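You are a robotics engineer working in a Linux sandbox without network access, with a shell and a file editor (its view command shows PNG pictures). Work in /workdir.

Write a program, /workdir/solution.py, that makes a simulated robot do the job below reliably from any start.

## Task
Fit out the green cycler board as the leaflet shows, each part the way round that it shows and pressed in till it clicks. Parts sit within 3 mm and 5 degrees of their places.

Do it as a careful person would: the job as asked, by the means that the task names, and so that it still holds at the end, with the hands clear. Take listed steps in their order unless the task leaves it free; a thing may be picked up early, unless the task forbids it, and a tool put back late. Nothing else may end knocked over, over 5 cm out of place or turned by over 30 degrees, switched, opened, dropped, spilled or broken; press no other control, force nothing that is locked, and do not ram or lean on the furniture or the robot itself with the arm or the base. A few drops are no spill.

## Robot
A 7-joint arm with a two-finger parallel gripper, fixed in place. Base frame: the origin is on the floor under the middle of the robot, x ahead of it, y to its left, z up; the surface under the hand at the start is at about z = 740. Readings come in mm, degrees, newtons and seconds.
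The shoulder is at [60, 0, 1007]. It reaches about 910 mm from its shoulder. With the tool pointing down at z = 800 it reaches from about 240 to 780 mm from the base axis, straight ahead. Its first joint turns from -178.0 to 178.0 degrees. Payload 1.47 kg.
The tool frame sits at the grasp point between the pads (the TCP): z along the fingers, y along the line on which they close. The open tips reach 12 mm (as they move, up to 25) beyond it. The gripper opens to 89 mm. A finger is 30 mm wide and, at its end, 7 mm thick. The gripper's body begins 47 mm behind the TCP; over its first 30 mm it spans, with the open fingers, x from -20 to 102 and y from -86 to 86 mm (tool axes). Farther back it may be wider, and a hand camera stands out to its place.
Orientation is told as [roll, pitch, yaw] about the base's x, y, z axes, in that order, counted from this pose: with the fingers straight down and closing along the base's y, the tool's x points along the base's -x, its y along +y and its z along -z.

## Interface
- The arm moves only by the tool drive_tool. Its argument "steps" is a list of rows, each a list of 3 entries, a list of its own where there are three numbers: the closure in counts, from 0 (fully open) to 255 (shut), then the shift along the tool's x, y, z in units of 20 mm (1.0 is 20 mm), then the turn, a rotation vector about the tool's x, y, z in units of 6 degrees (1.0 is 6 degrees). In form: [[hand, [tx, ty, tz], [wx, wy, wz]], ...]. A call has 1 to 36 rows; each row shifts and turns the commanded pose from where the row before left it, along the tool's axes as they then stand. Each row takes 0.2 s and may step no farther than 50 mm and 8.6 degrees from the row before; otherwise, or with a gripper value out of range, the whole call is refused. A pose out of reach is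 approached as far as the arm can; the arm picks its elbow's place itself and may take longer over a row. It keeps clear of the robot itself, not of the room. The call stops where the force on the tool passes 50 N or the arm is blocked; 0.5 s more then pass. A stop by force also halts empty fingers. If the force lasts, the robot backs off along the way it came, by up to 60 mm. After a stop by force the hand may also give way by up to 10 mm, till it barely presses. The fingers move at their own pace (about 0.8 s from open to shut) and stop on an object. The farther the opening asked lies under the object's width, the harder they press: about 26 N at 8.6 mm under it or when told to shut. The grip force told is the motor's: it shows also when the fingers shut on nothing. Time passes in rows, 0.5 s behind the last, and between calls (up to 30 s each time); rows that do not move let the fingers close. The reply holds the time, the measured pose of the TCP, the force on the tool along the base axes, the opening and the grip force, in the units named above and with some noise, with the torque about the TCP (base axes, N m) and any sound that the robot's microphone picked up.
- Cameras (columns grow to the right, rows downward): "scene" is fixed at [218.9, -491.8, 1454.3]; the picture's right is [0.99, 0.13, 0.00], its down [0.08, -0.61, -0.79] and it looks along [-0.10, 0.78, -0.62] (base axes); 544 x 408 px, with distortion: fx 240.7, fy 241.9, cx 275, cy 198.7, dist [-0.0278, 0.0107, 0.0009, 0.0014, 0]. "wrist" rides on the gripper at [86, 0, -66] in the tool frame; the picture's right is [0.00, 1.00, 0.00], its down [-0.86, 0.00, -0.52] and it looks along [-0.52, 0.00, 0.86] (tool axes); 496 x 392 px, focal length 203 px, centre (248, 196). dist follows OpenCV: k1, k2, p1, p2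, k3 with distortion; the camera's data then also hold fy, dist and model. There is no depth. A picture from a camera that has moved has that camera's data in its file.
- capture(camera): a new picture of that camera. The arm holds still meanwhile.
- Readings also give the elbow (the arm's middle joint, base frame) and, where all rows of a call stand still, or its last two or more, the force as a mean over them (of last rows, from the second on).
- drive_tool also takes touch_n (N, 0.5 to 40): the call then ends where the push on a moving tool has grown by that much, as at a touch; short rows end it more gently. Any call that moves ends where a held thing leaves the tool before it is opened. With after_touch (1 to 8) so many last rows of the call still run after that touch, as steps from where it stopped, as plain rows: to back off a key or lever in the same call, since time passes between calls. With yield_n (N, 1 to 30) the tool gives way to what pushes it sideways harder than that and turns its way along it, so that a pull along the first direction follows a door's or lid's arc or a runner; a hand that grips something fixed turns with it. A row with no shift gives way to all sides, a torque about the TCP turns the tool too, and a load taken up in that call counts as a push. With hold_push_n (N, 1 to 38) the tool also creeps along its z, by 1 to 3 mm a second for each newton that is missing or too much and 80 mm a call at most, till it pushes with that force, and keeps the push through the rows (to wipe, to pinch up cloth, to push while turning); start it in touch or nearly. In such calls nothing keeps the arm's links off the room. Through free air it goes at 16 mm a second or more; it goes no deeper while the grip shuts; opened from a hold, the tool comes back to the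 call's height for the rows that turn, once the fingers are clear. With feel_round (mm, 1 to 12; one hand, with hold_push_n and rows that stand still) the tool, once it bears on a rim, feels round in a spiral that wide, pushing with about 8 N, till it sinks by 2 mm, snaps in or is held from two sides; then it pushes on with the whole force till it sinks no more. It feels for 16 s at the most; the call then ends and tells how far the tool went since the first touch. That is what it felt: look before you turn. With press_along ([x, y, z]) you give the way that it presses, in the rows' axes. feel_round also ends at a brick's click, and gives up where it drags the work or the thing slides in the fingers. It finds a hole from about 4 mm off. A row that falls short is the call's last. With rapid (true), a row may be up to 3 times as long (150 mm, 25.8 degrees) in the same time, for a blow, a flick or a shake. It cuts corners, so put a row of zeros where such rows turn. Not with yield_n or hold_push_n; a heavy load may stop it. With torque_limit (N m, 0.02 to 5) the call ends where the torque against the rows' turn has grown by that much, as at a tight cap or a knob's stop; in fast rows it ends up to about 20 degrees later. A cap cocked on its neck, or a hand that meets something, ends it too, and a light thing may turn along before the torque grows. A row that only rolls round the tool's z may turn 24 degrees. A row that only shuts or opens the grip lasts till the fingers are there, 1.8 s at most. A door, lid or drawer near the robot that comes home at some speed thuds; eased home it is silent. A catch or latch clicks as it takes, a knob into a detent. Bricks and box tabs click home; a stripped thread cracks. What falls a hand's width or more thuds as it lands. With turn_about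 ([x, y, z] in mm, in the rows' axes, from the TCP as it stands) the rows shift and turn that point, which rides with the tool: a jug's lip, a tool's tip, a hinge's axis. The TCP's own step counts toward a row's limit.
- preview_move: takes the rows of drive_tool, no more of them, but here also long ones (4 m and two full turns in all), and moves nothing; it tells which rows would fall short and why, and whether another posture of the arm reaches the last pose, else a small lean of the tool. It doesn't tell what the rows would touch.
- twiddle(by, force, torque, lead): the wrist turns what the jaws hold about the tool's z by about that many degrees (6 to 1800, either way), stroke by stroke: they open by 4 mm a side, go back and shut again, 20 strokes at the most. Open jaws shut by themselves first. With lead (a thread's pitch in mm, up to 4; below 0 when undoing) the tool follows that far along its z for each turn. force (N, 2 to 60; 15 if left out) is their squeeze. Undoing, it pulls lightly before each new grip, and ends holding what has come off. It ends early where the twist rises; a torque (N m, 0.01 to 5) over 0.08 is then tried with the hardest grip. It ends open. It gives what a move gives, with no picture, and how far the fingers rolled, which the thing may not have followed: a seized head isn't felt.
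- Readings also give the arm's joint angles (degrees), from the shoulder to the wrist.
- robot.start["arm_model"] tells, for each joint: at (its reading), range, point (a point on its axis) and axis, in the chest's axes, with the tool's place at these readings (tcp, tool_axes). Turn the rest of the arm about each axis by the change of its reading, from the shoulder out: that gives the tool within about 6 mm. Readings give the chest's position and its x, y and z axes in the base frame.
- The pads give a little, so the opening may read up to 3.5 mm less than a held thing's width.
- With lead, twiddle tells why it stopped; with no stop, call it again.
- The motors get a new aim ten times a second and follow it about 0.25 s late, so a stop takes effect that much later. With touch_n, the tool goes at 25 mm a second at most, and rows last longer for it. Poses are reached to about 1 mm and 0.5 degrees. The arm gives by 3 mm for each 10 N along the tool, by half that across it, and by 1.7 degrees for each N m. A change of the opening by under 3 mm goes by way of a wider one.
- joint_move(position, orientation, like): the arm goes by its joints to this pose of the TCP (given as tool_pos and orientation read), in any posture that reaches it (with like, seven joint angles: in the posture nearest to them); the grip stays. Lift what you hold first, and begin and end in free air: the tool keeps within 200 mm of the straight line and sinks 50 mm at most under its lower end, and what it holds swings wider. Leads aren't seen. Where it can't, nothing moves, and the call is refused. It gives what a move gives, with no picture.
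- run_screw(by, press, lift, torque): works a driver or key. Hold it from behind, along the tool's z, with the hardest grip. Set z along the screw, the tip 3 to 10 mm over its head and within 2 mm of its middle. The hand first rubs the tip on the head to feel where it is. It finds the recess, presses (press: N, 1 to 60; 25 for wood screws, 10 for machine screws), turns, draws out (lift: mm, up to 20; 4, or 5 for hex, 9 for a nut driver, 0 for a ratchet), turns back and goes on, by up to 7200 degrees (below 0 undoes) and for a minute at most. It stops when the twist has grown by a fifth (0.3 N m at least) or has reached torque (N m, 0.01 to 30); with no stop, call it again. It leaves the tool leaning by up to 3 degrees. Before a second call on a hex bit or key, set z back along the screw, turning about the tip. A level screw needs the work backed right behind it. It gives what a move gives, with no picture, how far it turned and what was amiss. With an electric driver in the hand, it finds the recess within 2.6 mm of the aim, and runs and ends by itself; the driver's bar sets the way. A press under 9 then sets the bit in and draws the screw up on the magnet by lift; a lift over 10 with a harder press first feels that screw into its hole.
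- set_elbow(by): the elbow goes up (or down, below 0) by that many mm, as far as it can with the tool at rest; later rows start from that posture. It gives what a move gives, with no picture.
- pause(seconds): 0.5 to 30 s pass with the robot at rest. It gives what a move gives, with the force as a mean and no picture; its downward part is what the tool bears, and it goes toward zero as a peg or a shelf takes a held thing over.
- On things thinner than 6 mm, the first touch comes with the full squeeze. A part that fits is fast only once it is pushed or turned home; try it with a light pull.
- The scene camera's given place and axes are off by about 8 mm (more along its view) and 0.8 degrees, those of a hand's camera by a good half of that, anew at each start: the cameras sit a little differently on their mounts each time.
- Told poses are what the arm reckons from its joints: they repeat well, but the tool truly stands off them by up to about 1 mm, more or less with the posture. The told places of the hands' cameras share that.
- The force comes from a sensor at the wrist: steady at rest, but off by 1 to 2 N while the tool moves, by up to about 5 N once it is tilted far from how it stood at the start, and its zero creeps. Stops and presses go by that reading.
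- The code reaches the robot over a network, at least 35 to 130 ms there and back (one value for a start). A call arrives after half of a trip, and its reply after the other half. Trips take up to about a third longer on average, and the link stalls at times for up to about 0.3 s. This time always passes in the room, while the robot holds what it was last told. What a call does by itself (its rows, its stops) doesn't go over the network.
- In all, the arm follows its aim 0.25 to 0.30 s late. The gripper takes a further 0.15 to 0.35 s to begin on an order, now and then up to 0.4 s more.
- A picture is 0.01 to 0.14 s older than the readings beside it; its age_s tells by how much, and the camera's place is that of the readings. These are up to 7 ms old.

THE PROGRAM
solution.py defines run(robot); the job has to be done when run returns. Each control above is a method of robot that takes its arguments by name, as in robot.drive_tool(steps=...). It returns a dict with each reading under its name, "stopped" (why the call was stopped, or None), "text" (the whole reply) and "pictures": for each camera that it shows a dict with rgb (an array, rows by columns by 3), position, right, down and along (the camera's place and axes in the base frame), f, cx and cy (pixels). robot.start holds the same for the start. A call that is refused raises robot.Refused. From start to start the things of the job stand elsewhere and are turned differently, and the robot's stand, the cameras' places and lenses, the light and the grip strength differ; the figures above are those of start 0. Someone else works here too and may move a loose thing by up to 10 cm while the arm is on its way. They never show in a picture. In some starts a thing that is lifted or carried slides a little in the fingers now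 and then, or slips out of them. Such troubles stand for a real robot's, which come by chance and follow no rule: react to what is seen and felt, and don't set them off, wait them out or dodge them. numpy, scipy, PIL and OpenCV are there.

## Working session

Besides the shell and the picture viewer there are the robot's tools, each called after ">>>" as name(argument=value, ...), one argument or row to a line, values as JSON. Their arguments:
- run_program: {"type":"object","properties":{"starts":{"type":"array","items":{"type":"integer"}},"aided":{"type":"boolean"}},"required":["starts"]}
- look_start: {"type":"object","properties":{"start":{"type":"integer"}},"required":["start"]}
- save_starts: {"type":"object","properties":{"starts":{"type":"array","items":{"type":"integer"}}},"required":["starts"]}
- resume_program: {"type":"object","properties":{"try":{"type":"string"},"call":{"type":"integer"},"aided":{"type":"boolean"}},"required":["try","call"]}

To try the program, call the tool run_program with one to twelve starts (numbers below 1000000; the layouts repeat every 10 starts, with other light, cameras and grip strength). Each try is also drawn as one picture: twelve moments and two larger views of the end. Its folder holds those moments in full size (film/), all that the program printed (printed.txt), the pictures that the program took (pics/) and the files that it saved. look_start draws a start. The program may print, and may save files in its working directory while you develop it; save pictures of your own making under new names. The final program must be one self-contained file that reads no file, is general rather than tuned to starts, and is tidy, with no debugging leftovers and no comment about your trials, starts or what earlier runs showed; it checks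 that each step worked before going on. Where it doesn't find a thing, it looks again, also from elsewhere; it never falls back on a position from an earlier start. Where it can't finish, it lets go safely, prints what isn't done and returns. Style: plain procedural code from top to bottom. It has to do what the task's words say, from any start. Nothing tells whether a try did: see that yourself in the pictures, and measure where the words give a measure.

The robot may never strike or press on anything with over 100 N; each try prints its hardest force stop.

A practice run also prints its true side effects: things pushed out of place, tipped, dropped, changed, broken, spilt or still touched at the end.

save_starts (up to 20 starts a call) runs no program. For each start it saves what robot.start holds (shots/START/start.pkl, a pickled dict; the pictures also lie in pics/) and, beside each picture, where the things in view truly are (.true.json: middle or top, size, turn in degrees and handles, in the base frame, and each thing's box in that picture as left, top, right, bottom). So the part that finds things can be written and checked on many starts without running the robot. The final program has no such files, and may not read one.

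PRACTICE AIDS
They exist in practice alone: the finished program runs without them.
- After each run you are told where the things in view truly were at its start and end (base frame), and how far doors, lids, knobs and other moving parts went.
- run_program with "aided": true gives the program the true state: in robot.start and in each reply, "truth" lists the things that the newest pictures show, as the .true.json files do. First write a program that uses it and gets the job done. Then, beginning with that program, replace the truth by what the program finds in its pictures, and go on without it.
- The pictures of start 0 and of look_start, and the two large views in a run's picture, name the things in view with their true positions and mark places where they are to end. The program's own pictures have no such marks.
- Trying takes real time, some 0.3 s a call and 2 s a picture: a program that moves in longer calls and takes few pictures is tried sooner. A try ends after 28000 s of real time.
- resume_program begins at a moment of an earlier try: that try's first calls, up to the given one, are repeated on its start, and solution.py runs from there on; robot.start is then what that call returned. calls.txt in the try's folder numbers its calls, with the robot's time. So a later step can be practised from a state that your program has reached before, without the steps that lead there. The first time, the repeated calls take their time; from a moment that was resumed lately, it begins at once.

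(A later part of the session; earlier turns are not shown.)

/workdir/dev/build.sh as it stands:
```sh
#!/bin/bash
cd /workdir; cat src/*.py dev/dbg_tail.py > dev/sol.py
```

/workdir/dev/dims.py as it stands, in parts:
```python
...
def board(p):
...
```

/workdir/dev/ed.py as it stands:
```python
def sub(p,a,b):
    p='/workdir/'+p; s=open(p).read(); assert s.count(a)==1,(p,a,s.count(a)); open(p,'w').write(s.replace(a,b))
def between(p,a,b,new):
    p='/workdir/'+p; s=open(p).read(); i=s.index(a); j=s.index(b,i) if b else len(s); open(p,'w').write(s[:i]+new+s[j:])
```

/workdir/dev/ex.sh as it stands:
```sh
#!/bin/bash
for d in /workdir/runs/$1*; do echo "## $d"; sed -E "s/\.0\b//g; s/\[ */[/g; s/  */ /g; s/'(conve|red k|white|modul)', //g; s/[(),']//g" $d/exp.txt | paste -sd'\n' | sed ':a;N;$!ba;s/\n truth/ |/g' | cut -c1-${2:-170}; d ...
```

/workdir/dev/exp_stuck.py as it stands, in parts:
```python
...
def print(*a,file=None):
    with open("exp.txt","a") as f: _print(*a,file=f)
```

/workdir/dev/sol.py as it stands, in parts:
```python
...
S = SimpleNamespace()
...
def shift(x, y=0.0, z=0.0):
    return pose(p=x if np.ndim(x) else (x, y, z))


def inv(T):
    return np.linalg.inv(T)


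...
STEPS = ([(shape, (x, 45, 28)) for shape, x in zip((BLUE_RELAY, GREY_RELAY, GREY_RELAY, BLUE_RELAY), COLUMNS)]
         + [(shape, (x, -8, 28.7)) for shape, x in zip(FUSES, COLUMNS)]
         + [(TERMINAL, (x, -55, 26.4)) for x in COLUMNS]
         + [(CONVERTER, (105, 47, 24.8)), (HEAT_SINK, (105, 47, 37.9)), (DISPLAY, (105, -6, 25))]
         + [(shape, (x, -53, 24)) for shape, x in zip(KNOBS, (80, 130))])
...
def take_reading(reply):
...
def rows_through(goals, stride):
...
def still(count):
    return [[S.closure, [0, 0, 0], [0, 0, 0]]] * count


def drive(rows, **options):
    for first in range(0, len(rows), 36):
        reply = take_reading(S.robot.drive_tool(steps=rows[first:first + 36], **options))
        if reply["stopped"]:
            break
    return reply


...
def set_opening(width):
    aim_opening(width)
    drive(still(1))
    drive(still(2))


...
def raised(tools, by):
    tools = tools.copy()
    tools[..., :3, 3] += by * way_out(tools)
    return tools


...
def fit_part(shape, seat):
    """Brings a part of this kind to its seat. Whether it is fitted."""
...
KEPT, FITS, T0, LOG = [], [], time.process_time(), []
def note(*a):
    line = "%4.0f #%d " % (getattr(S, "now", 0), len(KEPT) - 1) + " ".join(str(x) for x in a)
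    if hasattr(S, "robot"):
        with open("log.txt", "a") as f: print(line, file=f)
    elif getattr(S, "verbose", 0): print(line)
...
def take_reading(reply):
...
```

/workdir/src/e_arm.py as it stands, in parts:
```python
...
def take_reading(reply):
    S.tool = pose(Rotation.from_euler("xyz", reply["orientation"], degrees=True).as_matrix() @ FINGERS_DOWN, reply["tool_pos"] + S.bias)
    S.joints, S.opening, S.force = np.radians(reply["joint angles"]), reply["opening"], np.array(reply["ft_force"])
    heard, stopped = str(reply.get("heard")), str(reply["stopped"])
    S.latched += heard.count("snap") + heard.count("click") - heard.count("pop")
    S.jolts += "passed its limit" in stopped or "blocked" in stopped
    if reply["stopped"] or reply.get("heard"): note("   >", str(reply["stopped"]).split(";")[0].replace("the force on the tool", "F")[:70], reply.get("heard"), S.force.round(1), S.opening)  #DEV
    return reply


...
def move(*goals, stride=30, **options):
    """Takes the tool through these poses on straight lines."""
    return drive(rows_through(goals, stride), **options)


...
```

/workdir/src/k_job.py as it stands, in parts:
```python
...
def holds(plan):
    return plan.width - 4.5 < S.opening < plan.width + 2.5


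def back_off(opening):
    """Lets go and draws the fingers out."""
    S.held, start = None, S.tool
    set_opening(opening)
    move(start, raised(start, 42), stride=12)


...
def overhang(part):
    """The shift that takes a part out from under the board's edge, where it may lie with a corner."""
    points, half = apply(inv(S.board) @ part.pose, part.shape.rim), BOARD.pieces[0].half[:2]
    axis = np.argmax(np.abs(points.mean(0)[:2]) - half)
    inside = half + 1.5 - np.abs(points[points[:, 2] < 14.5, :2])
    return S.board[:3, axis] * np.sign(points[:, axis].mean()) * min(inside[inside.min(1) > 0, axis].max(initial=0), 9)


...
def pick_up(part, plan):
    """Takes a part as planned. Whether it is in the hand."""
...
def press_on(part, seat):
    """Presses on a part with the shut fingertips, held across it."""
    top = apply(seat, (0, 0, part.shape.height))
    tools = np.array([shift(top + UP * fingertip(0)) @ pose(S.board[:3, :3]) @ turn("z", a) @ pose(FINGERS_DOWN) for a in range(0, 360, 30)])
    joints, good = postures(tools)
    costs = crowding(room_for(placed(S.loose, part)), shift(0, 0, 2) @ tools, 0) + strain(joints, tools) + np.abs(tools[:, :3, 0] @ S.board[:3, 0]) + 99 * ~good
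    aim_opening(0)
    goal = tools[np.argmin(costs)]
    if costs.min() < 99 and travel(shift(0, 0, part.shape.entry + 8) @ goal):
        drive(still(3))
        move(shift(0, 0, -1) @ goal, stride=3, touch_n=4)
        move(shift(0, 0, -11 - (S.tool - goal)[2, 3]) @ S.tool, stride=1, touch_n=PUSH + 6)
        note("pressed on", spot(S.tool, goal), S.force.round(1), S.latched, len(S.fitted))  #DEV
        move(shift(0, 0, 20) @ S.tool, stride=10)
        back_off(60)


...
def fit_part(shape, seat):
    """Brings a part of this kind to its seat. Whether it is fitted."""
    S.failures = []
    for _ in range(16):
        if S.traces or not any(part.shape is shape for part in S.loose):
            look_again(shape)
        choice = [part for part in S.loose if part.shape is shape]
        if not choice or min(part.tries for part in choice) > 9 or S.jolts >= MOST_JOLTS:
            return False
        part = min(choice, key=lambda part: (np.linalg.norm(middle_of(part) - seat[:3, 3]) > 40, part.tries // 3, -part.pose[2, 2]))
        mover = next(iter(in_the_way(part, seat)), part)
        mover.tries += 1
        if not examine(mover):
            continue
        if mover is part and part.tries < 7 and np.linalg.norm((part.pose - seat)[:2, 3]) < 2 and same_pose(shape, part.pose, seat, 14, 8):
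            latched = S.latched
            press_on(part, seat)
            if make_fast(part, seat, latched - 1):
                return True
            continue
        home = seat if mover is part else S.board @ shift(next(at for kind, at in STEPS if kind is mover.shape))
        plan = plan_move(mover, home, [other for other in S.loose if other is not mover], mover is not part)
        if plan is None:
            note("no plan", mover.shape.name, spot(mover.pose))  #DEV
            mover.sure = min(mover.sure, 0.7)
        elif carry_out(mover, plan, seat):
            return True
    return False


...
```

>>> run_program(
  starts=[1,11,21,31,41],
  aided=true,
)

```text
start 1: the program ran to its end; ended at 91 s after 56 calls; force stops 0; side effects: none; picture: runs/039_start1/film.png
truly, at the start (base frame, mm): blue relay middle [334.0, 633.0, 758.0], turned 33.0 degrees; red fuse middle [397.0, 209.0, 744.0], turned -90.0 degrees; terminal block middle [775.0, 19.0, 753.0], turned -172.0 degrees; grey relay middle [145.0, 472.0, 758.0], turned -175.0 degrees; yellow fuse middle [377.0, 254.0, 748.0], turned -26.0 degrees; terminal block middle [369.0, 157.0, 753.0], turned -145.0 degrees; grey relay middle [325.0, 197.0, 758.0], turned 172.0 degrees; blue fuse middle [377.0, 395.0, 748.0], turned -168.0 degrees; terminal block middle [431.0, 139.0, 753.0], turned -72.0 degrees; blue relay middle [279.0, 271.0, 758.0], turned 164.0 degrees; green fuse middle [384.0, 544.0, 744.0], turned -112.0 degrees; terminal block middle [493.0, 94.0, 753.0], turned -147.0 degrees; converter module middle [781.0, 95.0, 760.0], turned -131.0 degrees; display module middle [508.0, 16.0, 750.0], turned -59.0 degrees; red knob middle [698.0, -6.0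, 765.0], turned -10.0 degrees; white knob middle [665.0, -25.0, 765.0], turned -27.0 degrees
truly, at the end (base frame, mm): blue relay middle [334.0, 633.0, 758.0], turned 33.0 degrees; red fuse middle [397.0, 209.0, 744.0], turned -90.0 degrees; terminal block middle [776.0, 17.0, 753.0], turned -163.0 degrees; grey relay middle [145.0, 472.0, 758.0], turned -175.0 degrees; yellow fuse middle [377.0, 254.0, 748.0], turned -26.0 degrees; terminal block middle [369.0, 157.0, 753.0], turned -145.0 degrees; grey relay middle [325.0, 197.0, 758.0], turned 172.0 degrees; blue fuse middle [377.0, 395.0, 748.0], turned -168.0 degrees; terminal block middle [431.0, 139.0, 753.0], turned -72.0 degrees; blue relay middle [279.0, 271.0, 758.0], turned 164.0 degrees; green fuse middle [384.0, 544.0, 744.0], turned -112.0 degrees; terminal block middle [493.0, 94.0, 753.0], turned -147.0 degrees; converter module middle [770.0, 92.0, 760.0], turned -133.0 degrees; display module middle [508.0, 16.0, 750.0], turned -59.0 degrees; red knob middle [685.0, -24.0, 765.0], turned -53.0 degrees; white knob middle [639.0, -36.0, 765.0], turned -30.0 degrees

start 11: the program ran to its end; ended at 86 s after 51 calls; force stops 0; side effects: none; picture: runs/039_start11/film.png
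truly, at the start (base frame, mm): blue relay middle [334.0, 633.0, 758.0], turned 33.0 degrees; red fuse middle [397.0, 209.0, 744.0], turned -90.0 degrees; terminal block middle [775.0, 19.0, 753.0], turned -172.0 degrees; grey relay middle [145.0, 472.0, 758.0], turned -175.0 degrees; yellow fuse middle [377.0, 254.0, 748.0], turned -26.0 degrees; terminal block middle [369.0, 157.0, 753.0], turned -145.0 degrees; grey relay middle [325.0, 197.0, 758.0], turned 172.0 degrees; blue fuse middle [377.0, 395.0, 748.0], turned -168.0 degrees; terminal block middle [431.0, 139.0, 753.0], turned -72.0 degrees; blue relay middle [279.0, 271.0, 758.0], turned 164.0 degrees; green fuse middle [384.0, 544.0, 744.0], turned -112.0 degrees; terminal block middle [493.0, 94.0, 753.0], turned -147.0 degrees; converter module middle [781.0, 95.0, 760.0], turned -131.0 degrees; display module middle [508.0, 16.0, 750.0], turned -59.0 degrees; red knob middle [698.0, -6.0, 765.0], turned -10.0 degrees; white knob middle [665.0, -25.0, 765.0], turned -27.0 degrees
truly, at the end (base frame, mm): blue relay middle [334.0, 633.0, 758.0], turned 33.0 degrees; red fuse middle [397.0, 209.0, 744.0], turned -90.0 degrees; terminal block middle [798.0, 0.0, 745.0], turned -135.0 degrees; grey relay middle [145.0, 472.0, 758.0], turned -175.0 degrees; yellow fuse middle [377.0, 254.0, 748.0], turned -26.0 degrees; terminal block middle [369.0, 157.0, 753.0], turned -145.0 degrees; grey relay middle [325.0, 197.0, 758.0], turned 172.0 degrees; blue fuse middle [377.0, 395.0, 748.0], turned -168.0 degrees; terminal block middle [431.0, 139.0, 753.0], turned -72.0 degrees; blue relay middle [279.0, 271.0, 758.0], turned 164.0 degrees; green fuse middle [384.0, 544.0, 744.0], turned -112.0 degrees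; terminal block middle [493.0, 94.0, 753.0], turned -147.0 degrees; converter module middle [760.0, 57.0, 760.0], turned -126.0 degrees; display module middle [499.0, 10.0, 749.0], turned -68.0 degrees; red knob middle [647.0, -88.0, 765.0], turned -39.0 degrees; white knob middle [628.0, -89.0, 765.0], turned -10.0 degrees

start 21: the program ran to its end; ended at 121 s after 66 calls; force stops 0; side effects: none; picture: runs/039_start21/film.png
truly, at the start (base frame, mm): blue relay middle [334.0, 633.0, 758.0], turned 33.0 degrees; red fuse middle [397.0, 209.0, 744.0], turned -90.0 degrees; terminal block middle [775.0, 19.0, 753.0], turned -172.0 degrees; grey relay middle [145.0, 472.0, 758.0], turned -175.0 degrees; yellow fuse middle [377.0, 254.0, 748.0], turned -26.0 degrees; terminal block middle [369.0, 157.0, 753.0], turned -145.0 degrees; grey relay middle [325.0, 197.0, 758.0], turned 172.0 degrees; blue fuse middle [377.0, 395.0, 748.0], turned -168.0 degrees; terminal block middle [431.0, 139.0, 753.0], turned -72.0 degrees; blue relay middle [279.0, 271.0, 758.0], turned 164.0 degrees; green fuse middle [384.0, 544.0, 744.0], turned -112.0 degrees; terminal block middle [493.0, 94.0, 753.0], turned -147.0 degrees; converter module middle [781.0, 95.0, 760.0], turned -131.0 degrees; display module middle [508.0, 16.0, 750.0], turned -59.0 degrees; red knob middle [698.0, -6.0, 765.0], turned -10.0 degrees; white knob middle [665.0, -25.0, 765.0], turned -27.0 degrees
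truly, at the end (base frame, mm): red fuse middle [397.0, 209.0, 744.0], turned -90.0 degrees; terminal block middle [775.0, 19.0, 753.0], turned -172.0 degrees; grey relay middle [145.0, 472.0, 758.0], turned -175.0 degrees; yellow fuse middle [377.0, 254.0, 748.0], turned -26.0 degrees; terminal block middle [369.0, 157.0, 753.0], turned -145.0 degrees; grey relay middle [325.0, 197.0, 758.0], turned 172.0 degrees; blue fuse middle [377.0, 395.0, 748.0], turned -168.0 degrees; terminal block middle [431.0, 139.0, 753.0], turned -72.0 degrees; blue relay middle [279.0, 271.0, 758.0], turned 164.0 degrees; terminal block middle [493.0, 94.0, 753.0], turned -147.0 degrees; converter module middle [777.0, 91.0, 760.0], turned -140.0 degrees; display module middle [508.0, 16.0, 750.0], turned -59.0 degrees; red knob middle [693.0, -16.0, 765.0], turned -23.0 degrees; white knob middle [661.0, -31.0, 765.0], turned -28.0 degrees; heat sink middle [809.0, 202.0, 751.0], turned 104.0 degrees; module holder middle [674.0, 53.0, 752.0], turned -46.0 degrees

start 31: the program ran to its end; ended at 86 s after 52 calls; force stops 0; side effects: none; picture: runs/039_start31/film.png
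truly, at the start (base frame, mm): blue relay middle [334.0, 633.0, 758.0], turned 33.0 degrees; red fuse middle [397.0, 209.0, 744.0], turned -90.0 degrees; terminal block middle [775.0, 19.0, 753.0], turned -172.0 degrees; grey relay middle [145.0, 472.0, 758.0], turned -175.0 degrees; yellow fuse middle [377.0, 254.0, 748.0], turned -26.0 degrees; terminal block middle [369.0, 157.0, 753.0], turned -145.0 degrees; grey relay middle [325.0, 197.0, 758.0], turned 172.0 degrees; blue fuse middle [377.0, 395.0, 748.0], turned -168.0 degrees; terminal block middle [431.0, 139.0, 753.0], turned -72.0 degrees; blue relay middle [279.0, 271.0, 758.0], turned 164.0 degrees; green fuse middle [384.0, 544.0, 744.0], turned -112.0 degrees; terminal block middle [493.0, 94.0, 753.0], turned -147.0 degrees; converter module middle [781.0, 95.0, 760.0], turned -131.0 degrees; display module middle [508.0, 16.0, 750.0], turned -59.0 degrees; red knob middle [698.0, -6.0, 765.0], turned -10.0 degrees; white knob middle [665.0, -25.0, 765.0], turned -27.0 degrees
truly, at the end (base frame, mm): red fuse middle [397.0, 209.0, 744.0], turned -90.0 degrees; terminal block middle [778.0, 16.0, 753.0], turned -163.0 degrees; grey relay middle [145.0, 472.0, 758.0], turned -175.0 degrees; yellow fuse middle [377.0, 254.0, 748.0], turned -26.0 degrees; terminal block middle [369.0, 157.0, 753.0], turned -145.0 degrees; grey relay middle [325.0, 197.0, 758.0], turned 172.0 degrees; blue fuse middle [377.0, 395.0, 748.0], turned -168.0 degrees; terminal block middle [431.0, 139.0, 753.0], turned -72.0 degrees; blue relay middle [279.0, 271.0, 758.0], turned 164.0 degrees; terminal block middle [493.0, 94.0, 753.0], turned -147.0 degrees; converter module middle [787.0, 87.0, 760.0], turned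 -137.0 degrees; display module middle [508.0, 16.0, 750.0], turned -59.0 degrees; red knob middle [699.0, -16.0, 765.0], turned -31.0 degrees; white knob middle [658.0, -36.0, 765.0], turned -29.0 degrees; heat sink middle [809.0, 202.0, 751.0], turned 104.0 degrees; module holder middle [682.0, 53.0, 752.0], turned -46.0 degrees

start 41: the program ran to its end; ended at 70 s after 44 calls; force stops 0; side effects: none; picture: runs/039_start41/film.png
truly, at the start (base frame, mm): blue relay middle [334.0, 633.0, 758.0], turned 33.0 degrees; red fuse middle [397.0, 209.0, 744.0], turned -90.0 degrees; terminal block middle [775.0, 19.0, 753.0], turned -172.0 degrees; grey relay middle [145.0, 472.0, 758.0], turned -175.0 degrees; yellow fuse middle [377.0, 254.0, 748.0], turned -26.0 degrees; terminal block middle [369.0, 157.0, 753.0], turned -145.0 degrees; grey relay middle [325.0, 197.0, 758.0], turned 172.0 degrees; blue fuse middle [377.0, 395.0, 748.0], turned -168.0 degrees; terminal block middle [431.0, 139.0, 753.0], turned -72.0 degrees; blue relay middle [279.0, 271.0, 758.0], turned 164.0 degrees; green fuse middle [384.0, 544.0, 744.0], turned -112.0 degrees; terminal block middle [493.0, 94.0, 753.0], turned -147.0 degrees; converter module middle [781.0, 95.0, 760.0], turned -131.0 degrees; display module middle [508.0, 16.0, 750.0], turned -59.0 degrees; red knob middle [698.0, -6.0, 765.0], turned -10.0 degrees; white knob middle [665.0, -25.0, 765.0], turned -27.0 degrees
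truly, at the end (base frame, mm): blue relay middle [334.0, 633.0, 758.0], turned 33.0 degrees; red fuse middle [397.0, 209.0, 744.0], turned -90.0 degrees; terminal block middle [779.0, 14.0, 753.0], turned -154.0 degrees; grey relay middle [145.0, 472.0, 758.0], turned -175.0 degrees; yellow fuse middle [377.0, 254.0, 748.0], turned -26.0 degrees; terminal block middle [369.0, 157.0, 753.0], turned -145.0 degrees; grey relay middle [325.0, 197.0, 758.0], turned 172.0 degrees; blue fuse middle [377.0, 395.0, 748.0], turned -168.0 degrees; terminal block middle [431.0, 139.0, 753.0], turned -72.0 degrees; blue relay middle [279.0, 271.0, 758.0], turned 164.0 degrees; green fuse middle [384.0, 544.0, 744.0], turned -112.0 degrees; terminal block middle [493.0, 94.0, 753.0], turned -147.0 degrees; converter module middle [780.0, 92.0, 763.0], turned -134.0 degrees; display module middle [508.0, 16.0, 750.0], turned -59.0 degrees; red knob middle [678.0, -32.0, 765.0], turned -50.0 degrees; white knob middle [646.0, -42.0, 765.0], turned -33.0 degrees
```

```bash
cd /workdir; dev/ex.sh 039 300
```

```text
## /workdir/runs/039_start1
EXP 2
0-1 z2 y-1 t2 | 1-5 z2 y-1 t3 | 0-7 z3 y-2 t3 | -1-9 z3 y-2 t7 | -1-8 z4 y-2 t7 | -2-11 z0 y-2 t0 | -3-10 z0 y-2 t0 | -4-10 z0 y-2 t0 | -5-11 z0 y-2 t0 | -6-10 z0 y-2 t0
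lift [-5.9 -9.6 12.1] F [0.2 -0.4 -1. ] M [0.06 0.03 0. ] 36 
lift [-5.9 -9.6 12.1] F [0.1 -0.4 -1. ] M [0.05 0.02 -0.01] 36  | [[770 92 772] -133 0 [685 -24 765] -53 0 [639 -36 765] -30 0]
## /workdir/runs/039_start11
EXP 3
0-3 z0 y1 t0 | 1-6 z3 y1 t2 | 2-16 z1 y2 t1 | 4-23 z0 y4 t0 | 6-33 z0 y4 t0 | 7-37 z0 y4 t0 | 8-38 z0 y4 t0 | 10-41 z0 y4 t0 | 11-45 z0 y6 t0
lift [11.2 -43.4 14.2] F [-0.3 0.1 -0.7] M [-0.01 -0.03 0. ] 0 
lift [11.1 -43.4 14. ] F [-0.3 0.1 -0.7] M [0. -0.03 0. ] 0  | [[760 57 760] -126 0 [647 -88 765] -39 0 [628 -89 765] -10 0]
 86 #-1 > stopped in row 1: the held thing left the tool None [-0.1 0.3 -0.7] 0
stopped in row 1: the held thing left the tool; the commanded pose is now the measured one | [[760 57 760] -126 0 [647 -88 765] -39 0 [628 -89 765] -10 0]
## /workdir/runs/039_start21
EXP 4
F7 | -1-6 z4 y0 t1 | F6 | -1-4 z4 y0 t3 | F6 | -1-6 z0 y-2 t0 | F6 | -1-5 z0 y-3 t0 | F7 | -1-5 z0 y-5 t0 | F6 | -1-5 z0 y-7 t0 | F6 | -1-5 z0 y-8 t0 | F7 | -1-6 z0 y-8 t0 | F7 | -1-6 z0 y-8 t0 | F6 | 0-6 z0 y-9 t0
lift [-1.1 -11. 14.4] F [0.6 -0.3 -0.5] M [0.04 0.08 0.01] 36 
lift [-1.1 -11. 14.4] F [0.5 0.1 -0.4] M [-0.02 0.06 0.01] 36  | [[777 91 772] -140 0 [693 -16 765] -23 0 [661 -31 765] -28 0]
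## /workdir/runs/039_start31
EXP 1
-10 z1 y0 t1 | -30 z3 y0 t7 | -11 z4 y-1 t7 | 1-1 z0 y-3 t0 | 1-1 z0 y-4 t0 | 2-1 z0 y-5 t0 | 5-1 z0 y-5 t0 | 6-1 z0 y-6 t0 | 8-1 z0 y-6 t0 | 9-1 z0 y-6 t0
lift [4.7 -0.7 12.5] F [-0.3 0.1 -0.6] M [-0.01 -0.01 -0.01] 58 
lift [4.7 -0.7 12.4] F [-0.1 0.3 -0.6] M [-0.03 -0. -0.01] 58  | [[787 87 772] -137 0 [699 -16 765] -31 0 [658 -36 765] -29 0]
## /workdir/runs/039_start41
EXP 0
0-3 z0 y0 t0 | 0-4 z1 y0 t1 | -1-6 z3 y-1 t1 | 0-8 z4 y-1 t4 | 1-8 z4 y-1 t6 | 1-4 z3 y-3 t11
lift [0.6 -5.9 14.8] F [-0.1 -0.1 -0.2] M [0.01 -0.02 0. ] 36 
lift [0.6 -5.9 14.8] F [0. -0.3 -0.1] M [0.03 -0.01 0.01] 36  | [[779 93 773] -134 11 [678 -32 765] -50 0 [646 -42 765] -33 0]
```

```bash
cd /workdir
python - <<'E'
import sys; sys.path.insert(0,'dev')
from ed import *
k='src/k_job.py'
between(k,'def comes_free(plan, idle):','def pick_up(part, plan):','''def burdened(idle):
    """Whether more hangs on the hand than a part."""
    return idle.force[2] - S.force[2] > 2.2 or np.linalg.norm(S.torque - idle.torque) > 0.2


def comes_free(part, plan, idle):
    """Lifts a gripped part. Whether it is clear of what it lay on. One that sticks in its foam holder
    though it has been rattled is left to draw out under the holder's weight."""
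    start, out, patience = S.tool, shift(overhang(part)), 80 * S.rattled
    S.rattled = False
    for goals in ([out @ raised(start, 1), out @ raised(start, 16)], [out @ raised(start, 28)]):
        if drive(rows_through(goals, 4) + still(4))["stopped"]:
            return False
        if burdened(idle) or out[:3, 3].any() or np.linalg.norm(S.torque - idle.torque) > 0.12: note("lifted", out[:3, 3].round(1), S.opening, (S.force - idle.force).round(1), "%.2f" % np.linalg.norm(S.torque - idle.torque))  #DEV
        while patience and holds(plan) and burdened(idle) and idle.force[2] - S.force[2] < 11:
            take_reading(S.robot.pause(seconds=5))
            patience -= 1
            if patience % 10 == 9: note("hang", S.force.round(1), S.opening)  #DEV
        if burdened(idle) or not holds(plan):
            return False
    return True


def rattle(plan):
    """Works a sticking part loose, to and fro between slack fingers."""
    note("rattle")  #DEV
    S.held, S.rattled = None, True
    set_opening(plan.width + 2.5)
    drive([[S.closure, [0, side, 0], [0, 0, 0]] for side in (0.15, -0.15, -0.15, 0.15) * 32])


''')
print(open('dev/ed.py').read())
E
sed -n '/^def burdened/,/^def hover_over/p' src/k_job.py | tail -42
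```

```text
def sub(p,a,b):
    p='/workdir/'+p; s=open(p).read(); assert s.count(a)==1,(p,a,s.count(a)); open(p,'w').write(s.replace(a,b))
def between(p,a,b,new):
    p='/workdir/'+p; s=open(p).read(); i=s.index(a); j=s.index(b,i) if b else len(s); open(p,'w').write(s[:i]+new+s[j:])

    set_opening(plan.width + 2.5)
    drive([[S.closure, [0, side, 0], [0, 0, 0]] for side in (0.15, -0.15, -0.15, 0.15) * 32])


def pick_up(part, plan):
    """Takes a part as planned. Whether it is in the hand."""
    before, tips = part.pose, apply(plan.pick, finger_points(plan.openings[0], 99))
    height = max(apply(before, part.shape.corners)[:, 2].max() + 12 - tips[:, 2].min(), 20)
    aim_opening(plan.openings[0])
    if not travel(raised(plan.pick, height)):
        S.failures.append(plan.pick)
        return False
    if not still_there(part):
        return False
    goal = shift(middle_of(part) - apply(before, part.shape.body.mid)) @ plan.pick if part.shape.round else part.pose @ inv(before) @ plan.pick
    move(raised(goal, height - 8))
    settle(raised(goal, height - 8), 0.5)
    drive(still(2))
    idle = S.force[2]
    move(goal, stride=5, touch_n=6)
    if not alike(S.tool, goal, 1.5): note("down", show6(goal, S.tool), S.force.round(1))  #DEV
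    if alike(S.tool, goal, 2.5):
        set_opening(0)
        if abs(S.opening - plan.width) > 1: note("shut", S.opening, plan.width, S.force.round(1))  #DEV
        if S.opening > plan.width + 1.5 and not plan.seated and not part.shape.round:
            allow_for_skew(part, plan, goal)
        if holds(plan):
            S.held, plan.grip, start = part, plan.grip @ inv(goal) @ S.tool, S.tool
            S.load, out = inv(plan.grip), shift(overhang(part))
            stopped = drive(rows_through([out @ raised(start, 1), out @ raised(start, 16)], 4) + still(2))["stopped"]
            if S.force[2] < idle - 1.5 or out[:3, 3].any(): note("lifted", out[:3, 3].round(1), S.opening, S.force.round(1))  #DEV
            if not stopped and holds(plan) and comes_free(plan, idle):
                return True
            if holds(plan):
                move(start, stride=4, touch_n=8)
    S.failures.append(plan.pick)
    back_off(plan.openings[0])
    part.sure, part.views = 0.6, []
    return False


def hover_over(part, plan, height):
```

```bash
cd /workdir; sed -n '/^def set_down(/,/^def /p' src/g_find.py; sed -n '/^def track(/,/^def /p;/^def refit(/,/^def /p;/^def examine(/,/^def /p;/^def fit_in_hand(/,/^def /p' src/*.py | grep -v '#DEV$'
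```

```text
def set_down(shape, Ts):
    """These poses raised or lowered until the part rests on something."""
    Ts = Ts.copy()
    Ts[:, 2, 3] += depths_in(S.ground_low, Ts, shape.rim)
    return Ts


def best_of(views, shape, Ts, count, fine):
def refit(part, views):
    """Works a part's pose out anew from these views, whichever way up."""
    vars(part).update(vars(locate(views, part.shape, middle_of(part), placed(rest_of(part)), [part.pose])), views=views)


def examine(part):
def examine(part):
    """Looks at a part from nearby, from more sides as long as its pose is in doubt. Whether it is the part that it was taken for."""
    first, views = np.degrees(np.arctan2(*(inv(S.board) @ part.pose)[1::-1, 2])) if abs(part.pose[2, 2]) < 0.8 else 20, []
    before = middle_of(part)
    for n, bearing in enumerate((180, 0, 90, 270)):
        if (part.sure > 0.78 and part.lead > 0.1 and n != 1) or (n == 3 and part.sure < 0.6):
            break
        views += looks_at(middle_of(part), [(first + bearing, 40)], 145, 70)
        if views and gone(part, views[-1]):
            lose(part)
            return False
        refit(part, views + best_views(part.views, middle_of(part), 5 - len(views)) if n == 0 else best_views(views + part.views[n:], middle_of(part), 5))
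    if part.sure < 0.6:
        S.mistakes += [(part.shape, before), (part.shape, middle_of(part))]
        lose(part)
    return part.sure >= 0.6


def stiffness(mm, degrees):
def track(part, view):
    """Fits a part's pose to one more view, close to where it was. Whether that view bears it out."""
    views = close_views([view], part)
    if not views or gone(part, view):
        return False
    fit = judge(views, part.shape, refine(views, part.shape, part.pose[None], [4, 3, 2, 2, 2], (part.pose, stiffness(0.6, 1.2))))
    if fit.sure < 0.62:
        return False
    part.pose, part.views = fit.pose, [view] + part.views[:4]
    return True


def fit_in_hand(part, view, grip):
def fit_in_hand(part, view, grip):
    """Sees how a held part sits between the pads, and gives the tool's pose in the part's frame. As one view tells little along its line of
    sight, it gives two, the likelier first: as taken, and slid a little toward the fingertips. For a part that has slid far it gives a rough one."""
    shape, due, axes = part.shape, view.tool @ inv(grip), np.kron(np.eye(2), grip[:3, :3])
    part.pose = due
    views, (x, y, z), middle = close_views([view], part), view.tool[:3, :3].T, shift(middle_of(part))

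    def fit_near(T, starts, mm, degrees):
        return judge(views, shape, refine(views, shape, np.array(starts), [3, 3, 2, 2, 2], (T, axes @ stiffness(mm, degrees) @ axes.T)))

    out = shift(SLIDE * z) @ due
    held = fit_near(due, [due], (0.25, 0.7, 0.25), (0.3, 1, 0.3))
    slid = fit_near(out, [shift(a * x) @ out for a in (-4, -1, 2, 5)], (2, 0.7, 0.2), (0.3, 1.2, 0.3))
    Ts = np.array([shift(a * x + b * z) @ middle @ turn(y, c) @ inv(middle) @ due for a in (-6, 0, 6) for b in (0, 5, 10) for c in (-30, -15, 0, 15, 30)])
    Ts = climb(views, shape, best_of(views, shape, Ts, 10, True), [2, 1.5, 1], np.array([np.r_[x, 0, 0, 0], np.r_[z, 0, 0, 0], np.r_[0, 0, 0, y]]))
    far = fit_near(out, Ts, (10, 0.7, 10), (0.3, 30, 0.3))
    aside = np.linalg.norm(np.cross(middle_of(slid) - middle[:3, 3], unit(middle[:3, 3] - view.cam[:3, 3])))
    fit = slid if aside > 1.4 and slid.edges + slid.colour / 3 > held.edges + held.colour / 3 + 0.05 else held
    fit = far if far.colour > max(held.colour, slid.colour) + 0.7 else fit
    part.pose, S.load = fit.pose, inv(view.tool) @ fit.pose
    return [inv(one.pose) @ view.tool for one in ([far] if fit is far else [slid, held] if fit is slid else [held, slid])]


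def board_here(view):
```

```bash
cd /workdir; python - <<'E'
import sys; sys.path.insert(0,'dev')
from ed import *
k='src/k_job.py'
sub(k,'''    drive(still(2))
    idle = S.force[2]
''','''    drive(still(3))
    idle = SimpleNamespace(force=S.force, torque=S.torque)
''')
between(k,'''            S.load, out = inv(plan.grip), shift(overhang(part))''','''    S.failures.append(plan.pick)
    back_off(plan.openings[0])''','''            S.load = inv(plan.grip)
            if comes_free(part, plan, idle):
                return True
            if holds(plan):
                move(raised(start, 1.5), stride=4)
                rattle(plan)
''')
sub(k,'''    S.failures = []
    for _ in range(16):''','''    S.failures, S.rattled = [], False
    for _ in range(16):''')
sub('src/e_arm.py','''    S.joints, S.opening, S.force = np.radians(reply["joint angles"]), reply["opening"], np.array(reply["ft_force"])
''','''    S.joints, S.opening, S.force, S.torque = np.radians(reply["joint angles"]), reply["opening"], np.array(reply["ft_force"]), np.array(reply["ft_torque"])
''')
E
sed -n '/^def locate(/,/^def take_stock/p' src/g_find.py | grep -v '#DEV$' | head -60; grep -n "ground_low" src/*.py | cut -c1-220
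```

```text
def locate(views, shape, middle, others, seeds=()):
    """The pose of a part that lies about here, whichever way up."""
    views = views_round(views, shape, middle, shape.body.half.max() + 20, others)
    level, leaning = (shift(middle) @ turns @ shift(-shape.body.mid) for turns in (RESTING, ANY_TURNS))
    level = climb(views, shape, best_of(views, shape, set_down(shape, level), 16, False), [3, 2, 2, 1, 1], np.eye(6)[[0, 1, 5]])
    leaning = climb(views, shape, best_of(views, shape, np.concatenate([leaning, set_down(shape, leaning)]), 16, False), [3, 3, 2, 2])
    Ts = np.concatenate([best_of(views, shape, level, 5, False), climb(views, shape, best_of(views, shape, leaning, 6, False), [2, 1.5, 1, 1])])
    Ts = np.array([*Ts, *refine(views, shape, Ts, [5, 4, 3, 3, 2, 2]), *seeds])
    for _ in range(2):
        Ts = best_of(views, shape, Ts, 3, True)
        Ts = best_of(views, shape, turned_over(shape, Ts), 10, True)
        Ts = np.concatenate([Ts, set_down(shape, Ts[:4]), climb(views, shape, Ts[:6], [1.5, 1, 0.7])])
        Ts = refine(views, shape, Ts, [4, 3, 3, 2, 2, 2])
    return judge(views, shape, Ts)


def grid_of(bounds, cell, heights):
    """Points in the base frame, by height, y and x of the board's frame."""
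    z, y, x = np.meshgrid(heights, np.arange(*bounds[1], cell), np.arange(*bounds[0], cell), indexing="ij")
    return np.float32(apply(S.board, np.stack([x, y, z], -1)))


def spots(views, shapes, bounds, others):
    """For each kind of part: the places where the views agree on its colours, best first."""
    points = grid_of(bounds, 4, np.arange(3, 56, 4))
    total, count = np.zeros((len(shapes),) + points.shape[:-1], np.float32), np.zeros(points.shape[:-1], np.float32)
    for view in views:
        view = cut(view, None, None, others)
        pixel, depth = project(view, apply(np.float32(inv(view.cam)), points))
        seen = in_picture(view, pixel, depth) & (depth < 600)
        seen[seen] = (nearest(view.depth, pixel[seen]) > depth[seen]) & (nearest(view.expected, pixel[seen]) != BLANK)
        count += seen
        for k, shape in enumerate(shapes):
            found = np.max([evidence(view, b.paint) * (1 if b.paint == shape.paint or b.paint == "screen" else 0.3)
                            for b in shape.pieces if b.paint not in PRINTS], 0)
            total[k][seen] += nearest(found, pixel[seen])
    for k, shape in enumerate(shapes):
        size = np.prod(shape.body.half) ** (1 / 3) / 4
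        agreed = np.where(count > 1, total[k] / (count + 1), 0).clip(0) ** 2
        agreed = (ndimage.gaussian_filter(agreed, 0.55 * size, mode="constant") * np.linspace(1.1, 0.7, len(points))[:, None, None]
                  - 1.5 * ndimage.gaussian_filter(agreed.mean(0), 2.2 * size))
        peaks = np.argwhere((agreed == ndimage.maximum_filter(agreed, int(4 * size) | 1)) & (agreed > 0.03))
        yield sorted(((agreed[tuple(p)], points[tuple(p)].astype(float)) for p in peaks), key=lambda spot: -spot[0])


def find_holders(views):
    """The foam holders' poses."""
    points = grid_of(BENCH, 2, [17])[0]
    total, count = np.zeros(points.shape[:2]), np.zeros(points.shape[:2])
    for view in views:
        found, seen = from_above(view, points, evidence(view, "foam"))
        total, count = total + found * seen, count + seen
    foam, holders = np.float32(total / (count + 1)), []
    x, y = np.meshgrid(*[np.arange(-160, 161, 2.0)] * 2)
    scores = []
    for yaw in range(0, 180, 3):
        u, v = np.abs(apply(turn("z", -yaw), np.dstack([x, y, 0 * x]))).transpose(2, 0, 1)[:2]
        pattern = np.float32((u < 80) & (v < 120)) * 2 - ((u < 90) & (v < 130))
        scores.append(cv2.filter2D(foam, -1, np.float32(pattern / np.abs(pattern).sum()), borderType=cv2.BORDER_CONSTANT))
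    scores = np.array(scores)
src/g_find.py:67:    sinks = np.maximum(depths_in(S.ground_low, Ts, shape.rim[shape.rim[:, 2] >= 0]), S.board[2, 3] - apply(Ts, shape.corners)[..., 2].min(1))
src/g_find.py:97:    Ts[:, 2, 3] += depths_in(S.ground_low, Ts, shape.rim)
src/h_room.py:31:    S.ground_high, S.ground_low = (spread_out(S.heights, np.ones((5, 5), np.uint8)) for spread_out in (cv2.dilate, cv2.erode))
```

```bash
cd /workdir; dev/build.sh; cat > dev/exp_conv.py <<'E'

_photo = photograph
def photograph():
    v = _photo(); t = KEPT[-1].get("truth") or []
    s = [(e["name"][:6], e["centre"], e.get("yaw"), e.get("tilt")) for e in t if "conv" in e["name"]]
    if len(KEPT) > 21 and s != getattr(S, "last", None) and s and s[0][1][0] > 720: note("   truth", s)
    S.last = s
    return v
def print(*a): pass
def fit_out():
    one = np.linalg.norm(S.board[:2, 3] - (492, 270)) < 6
    for shape, at in STEPS[12:] if one else STEPS[:4]:
        note("==== step", shape.name); note("result", fit_part(shape, S.board @ shift(at)))
E
cat dev/sol.py dev/exp_conv.py > solution.py; python -c "import ast;ast.parse(open('solution.py').read())"; cat dev/lg.sh dev/odd.sh
```

```text
#!/bin/bash
# compact log: lg.sh RUN START [from-regex]
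cat /workdir/runs/$1_start$2/log.txt | grep -v "changed by as much\|sank and bears.* snap\| down \[\| board \[" | sed 's/\[ */[/g; s/  */ /g; s/\. / /g; s/\.\]/]/g; s/-0 /0 /g' | cut -c1-190
#!/bin/bash
# the unusual lines of a run's logs
for d in /workdir/runs/$1_start${2:-*}; do s=${d##*start}; echo "## $s"; /workdir/dev/lg.sh $1 $s | grep -v " track \| refit \|in hand.*[0-9] *$\| touch \| felt \|standing\|====\| plan \|pushed\|shut\|None snap\|set down\| way \|refused\|lifted\|sank and\| stock 17" | cut -c1-130 | awk '/hang/{h++; if(h%5)next} {print}' | head -${3:-30}; done
```

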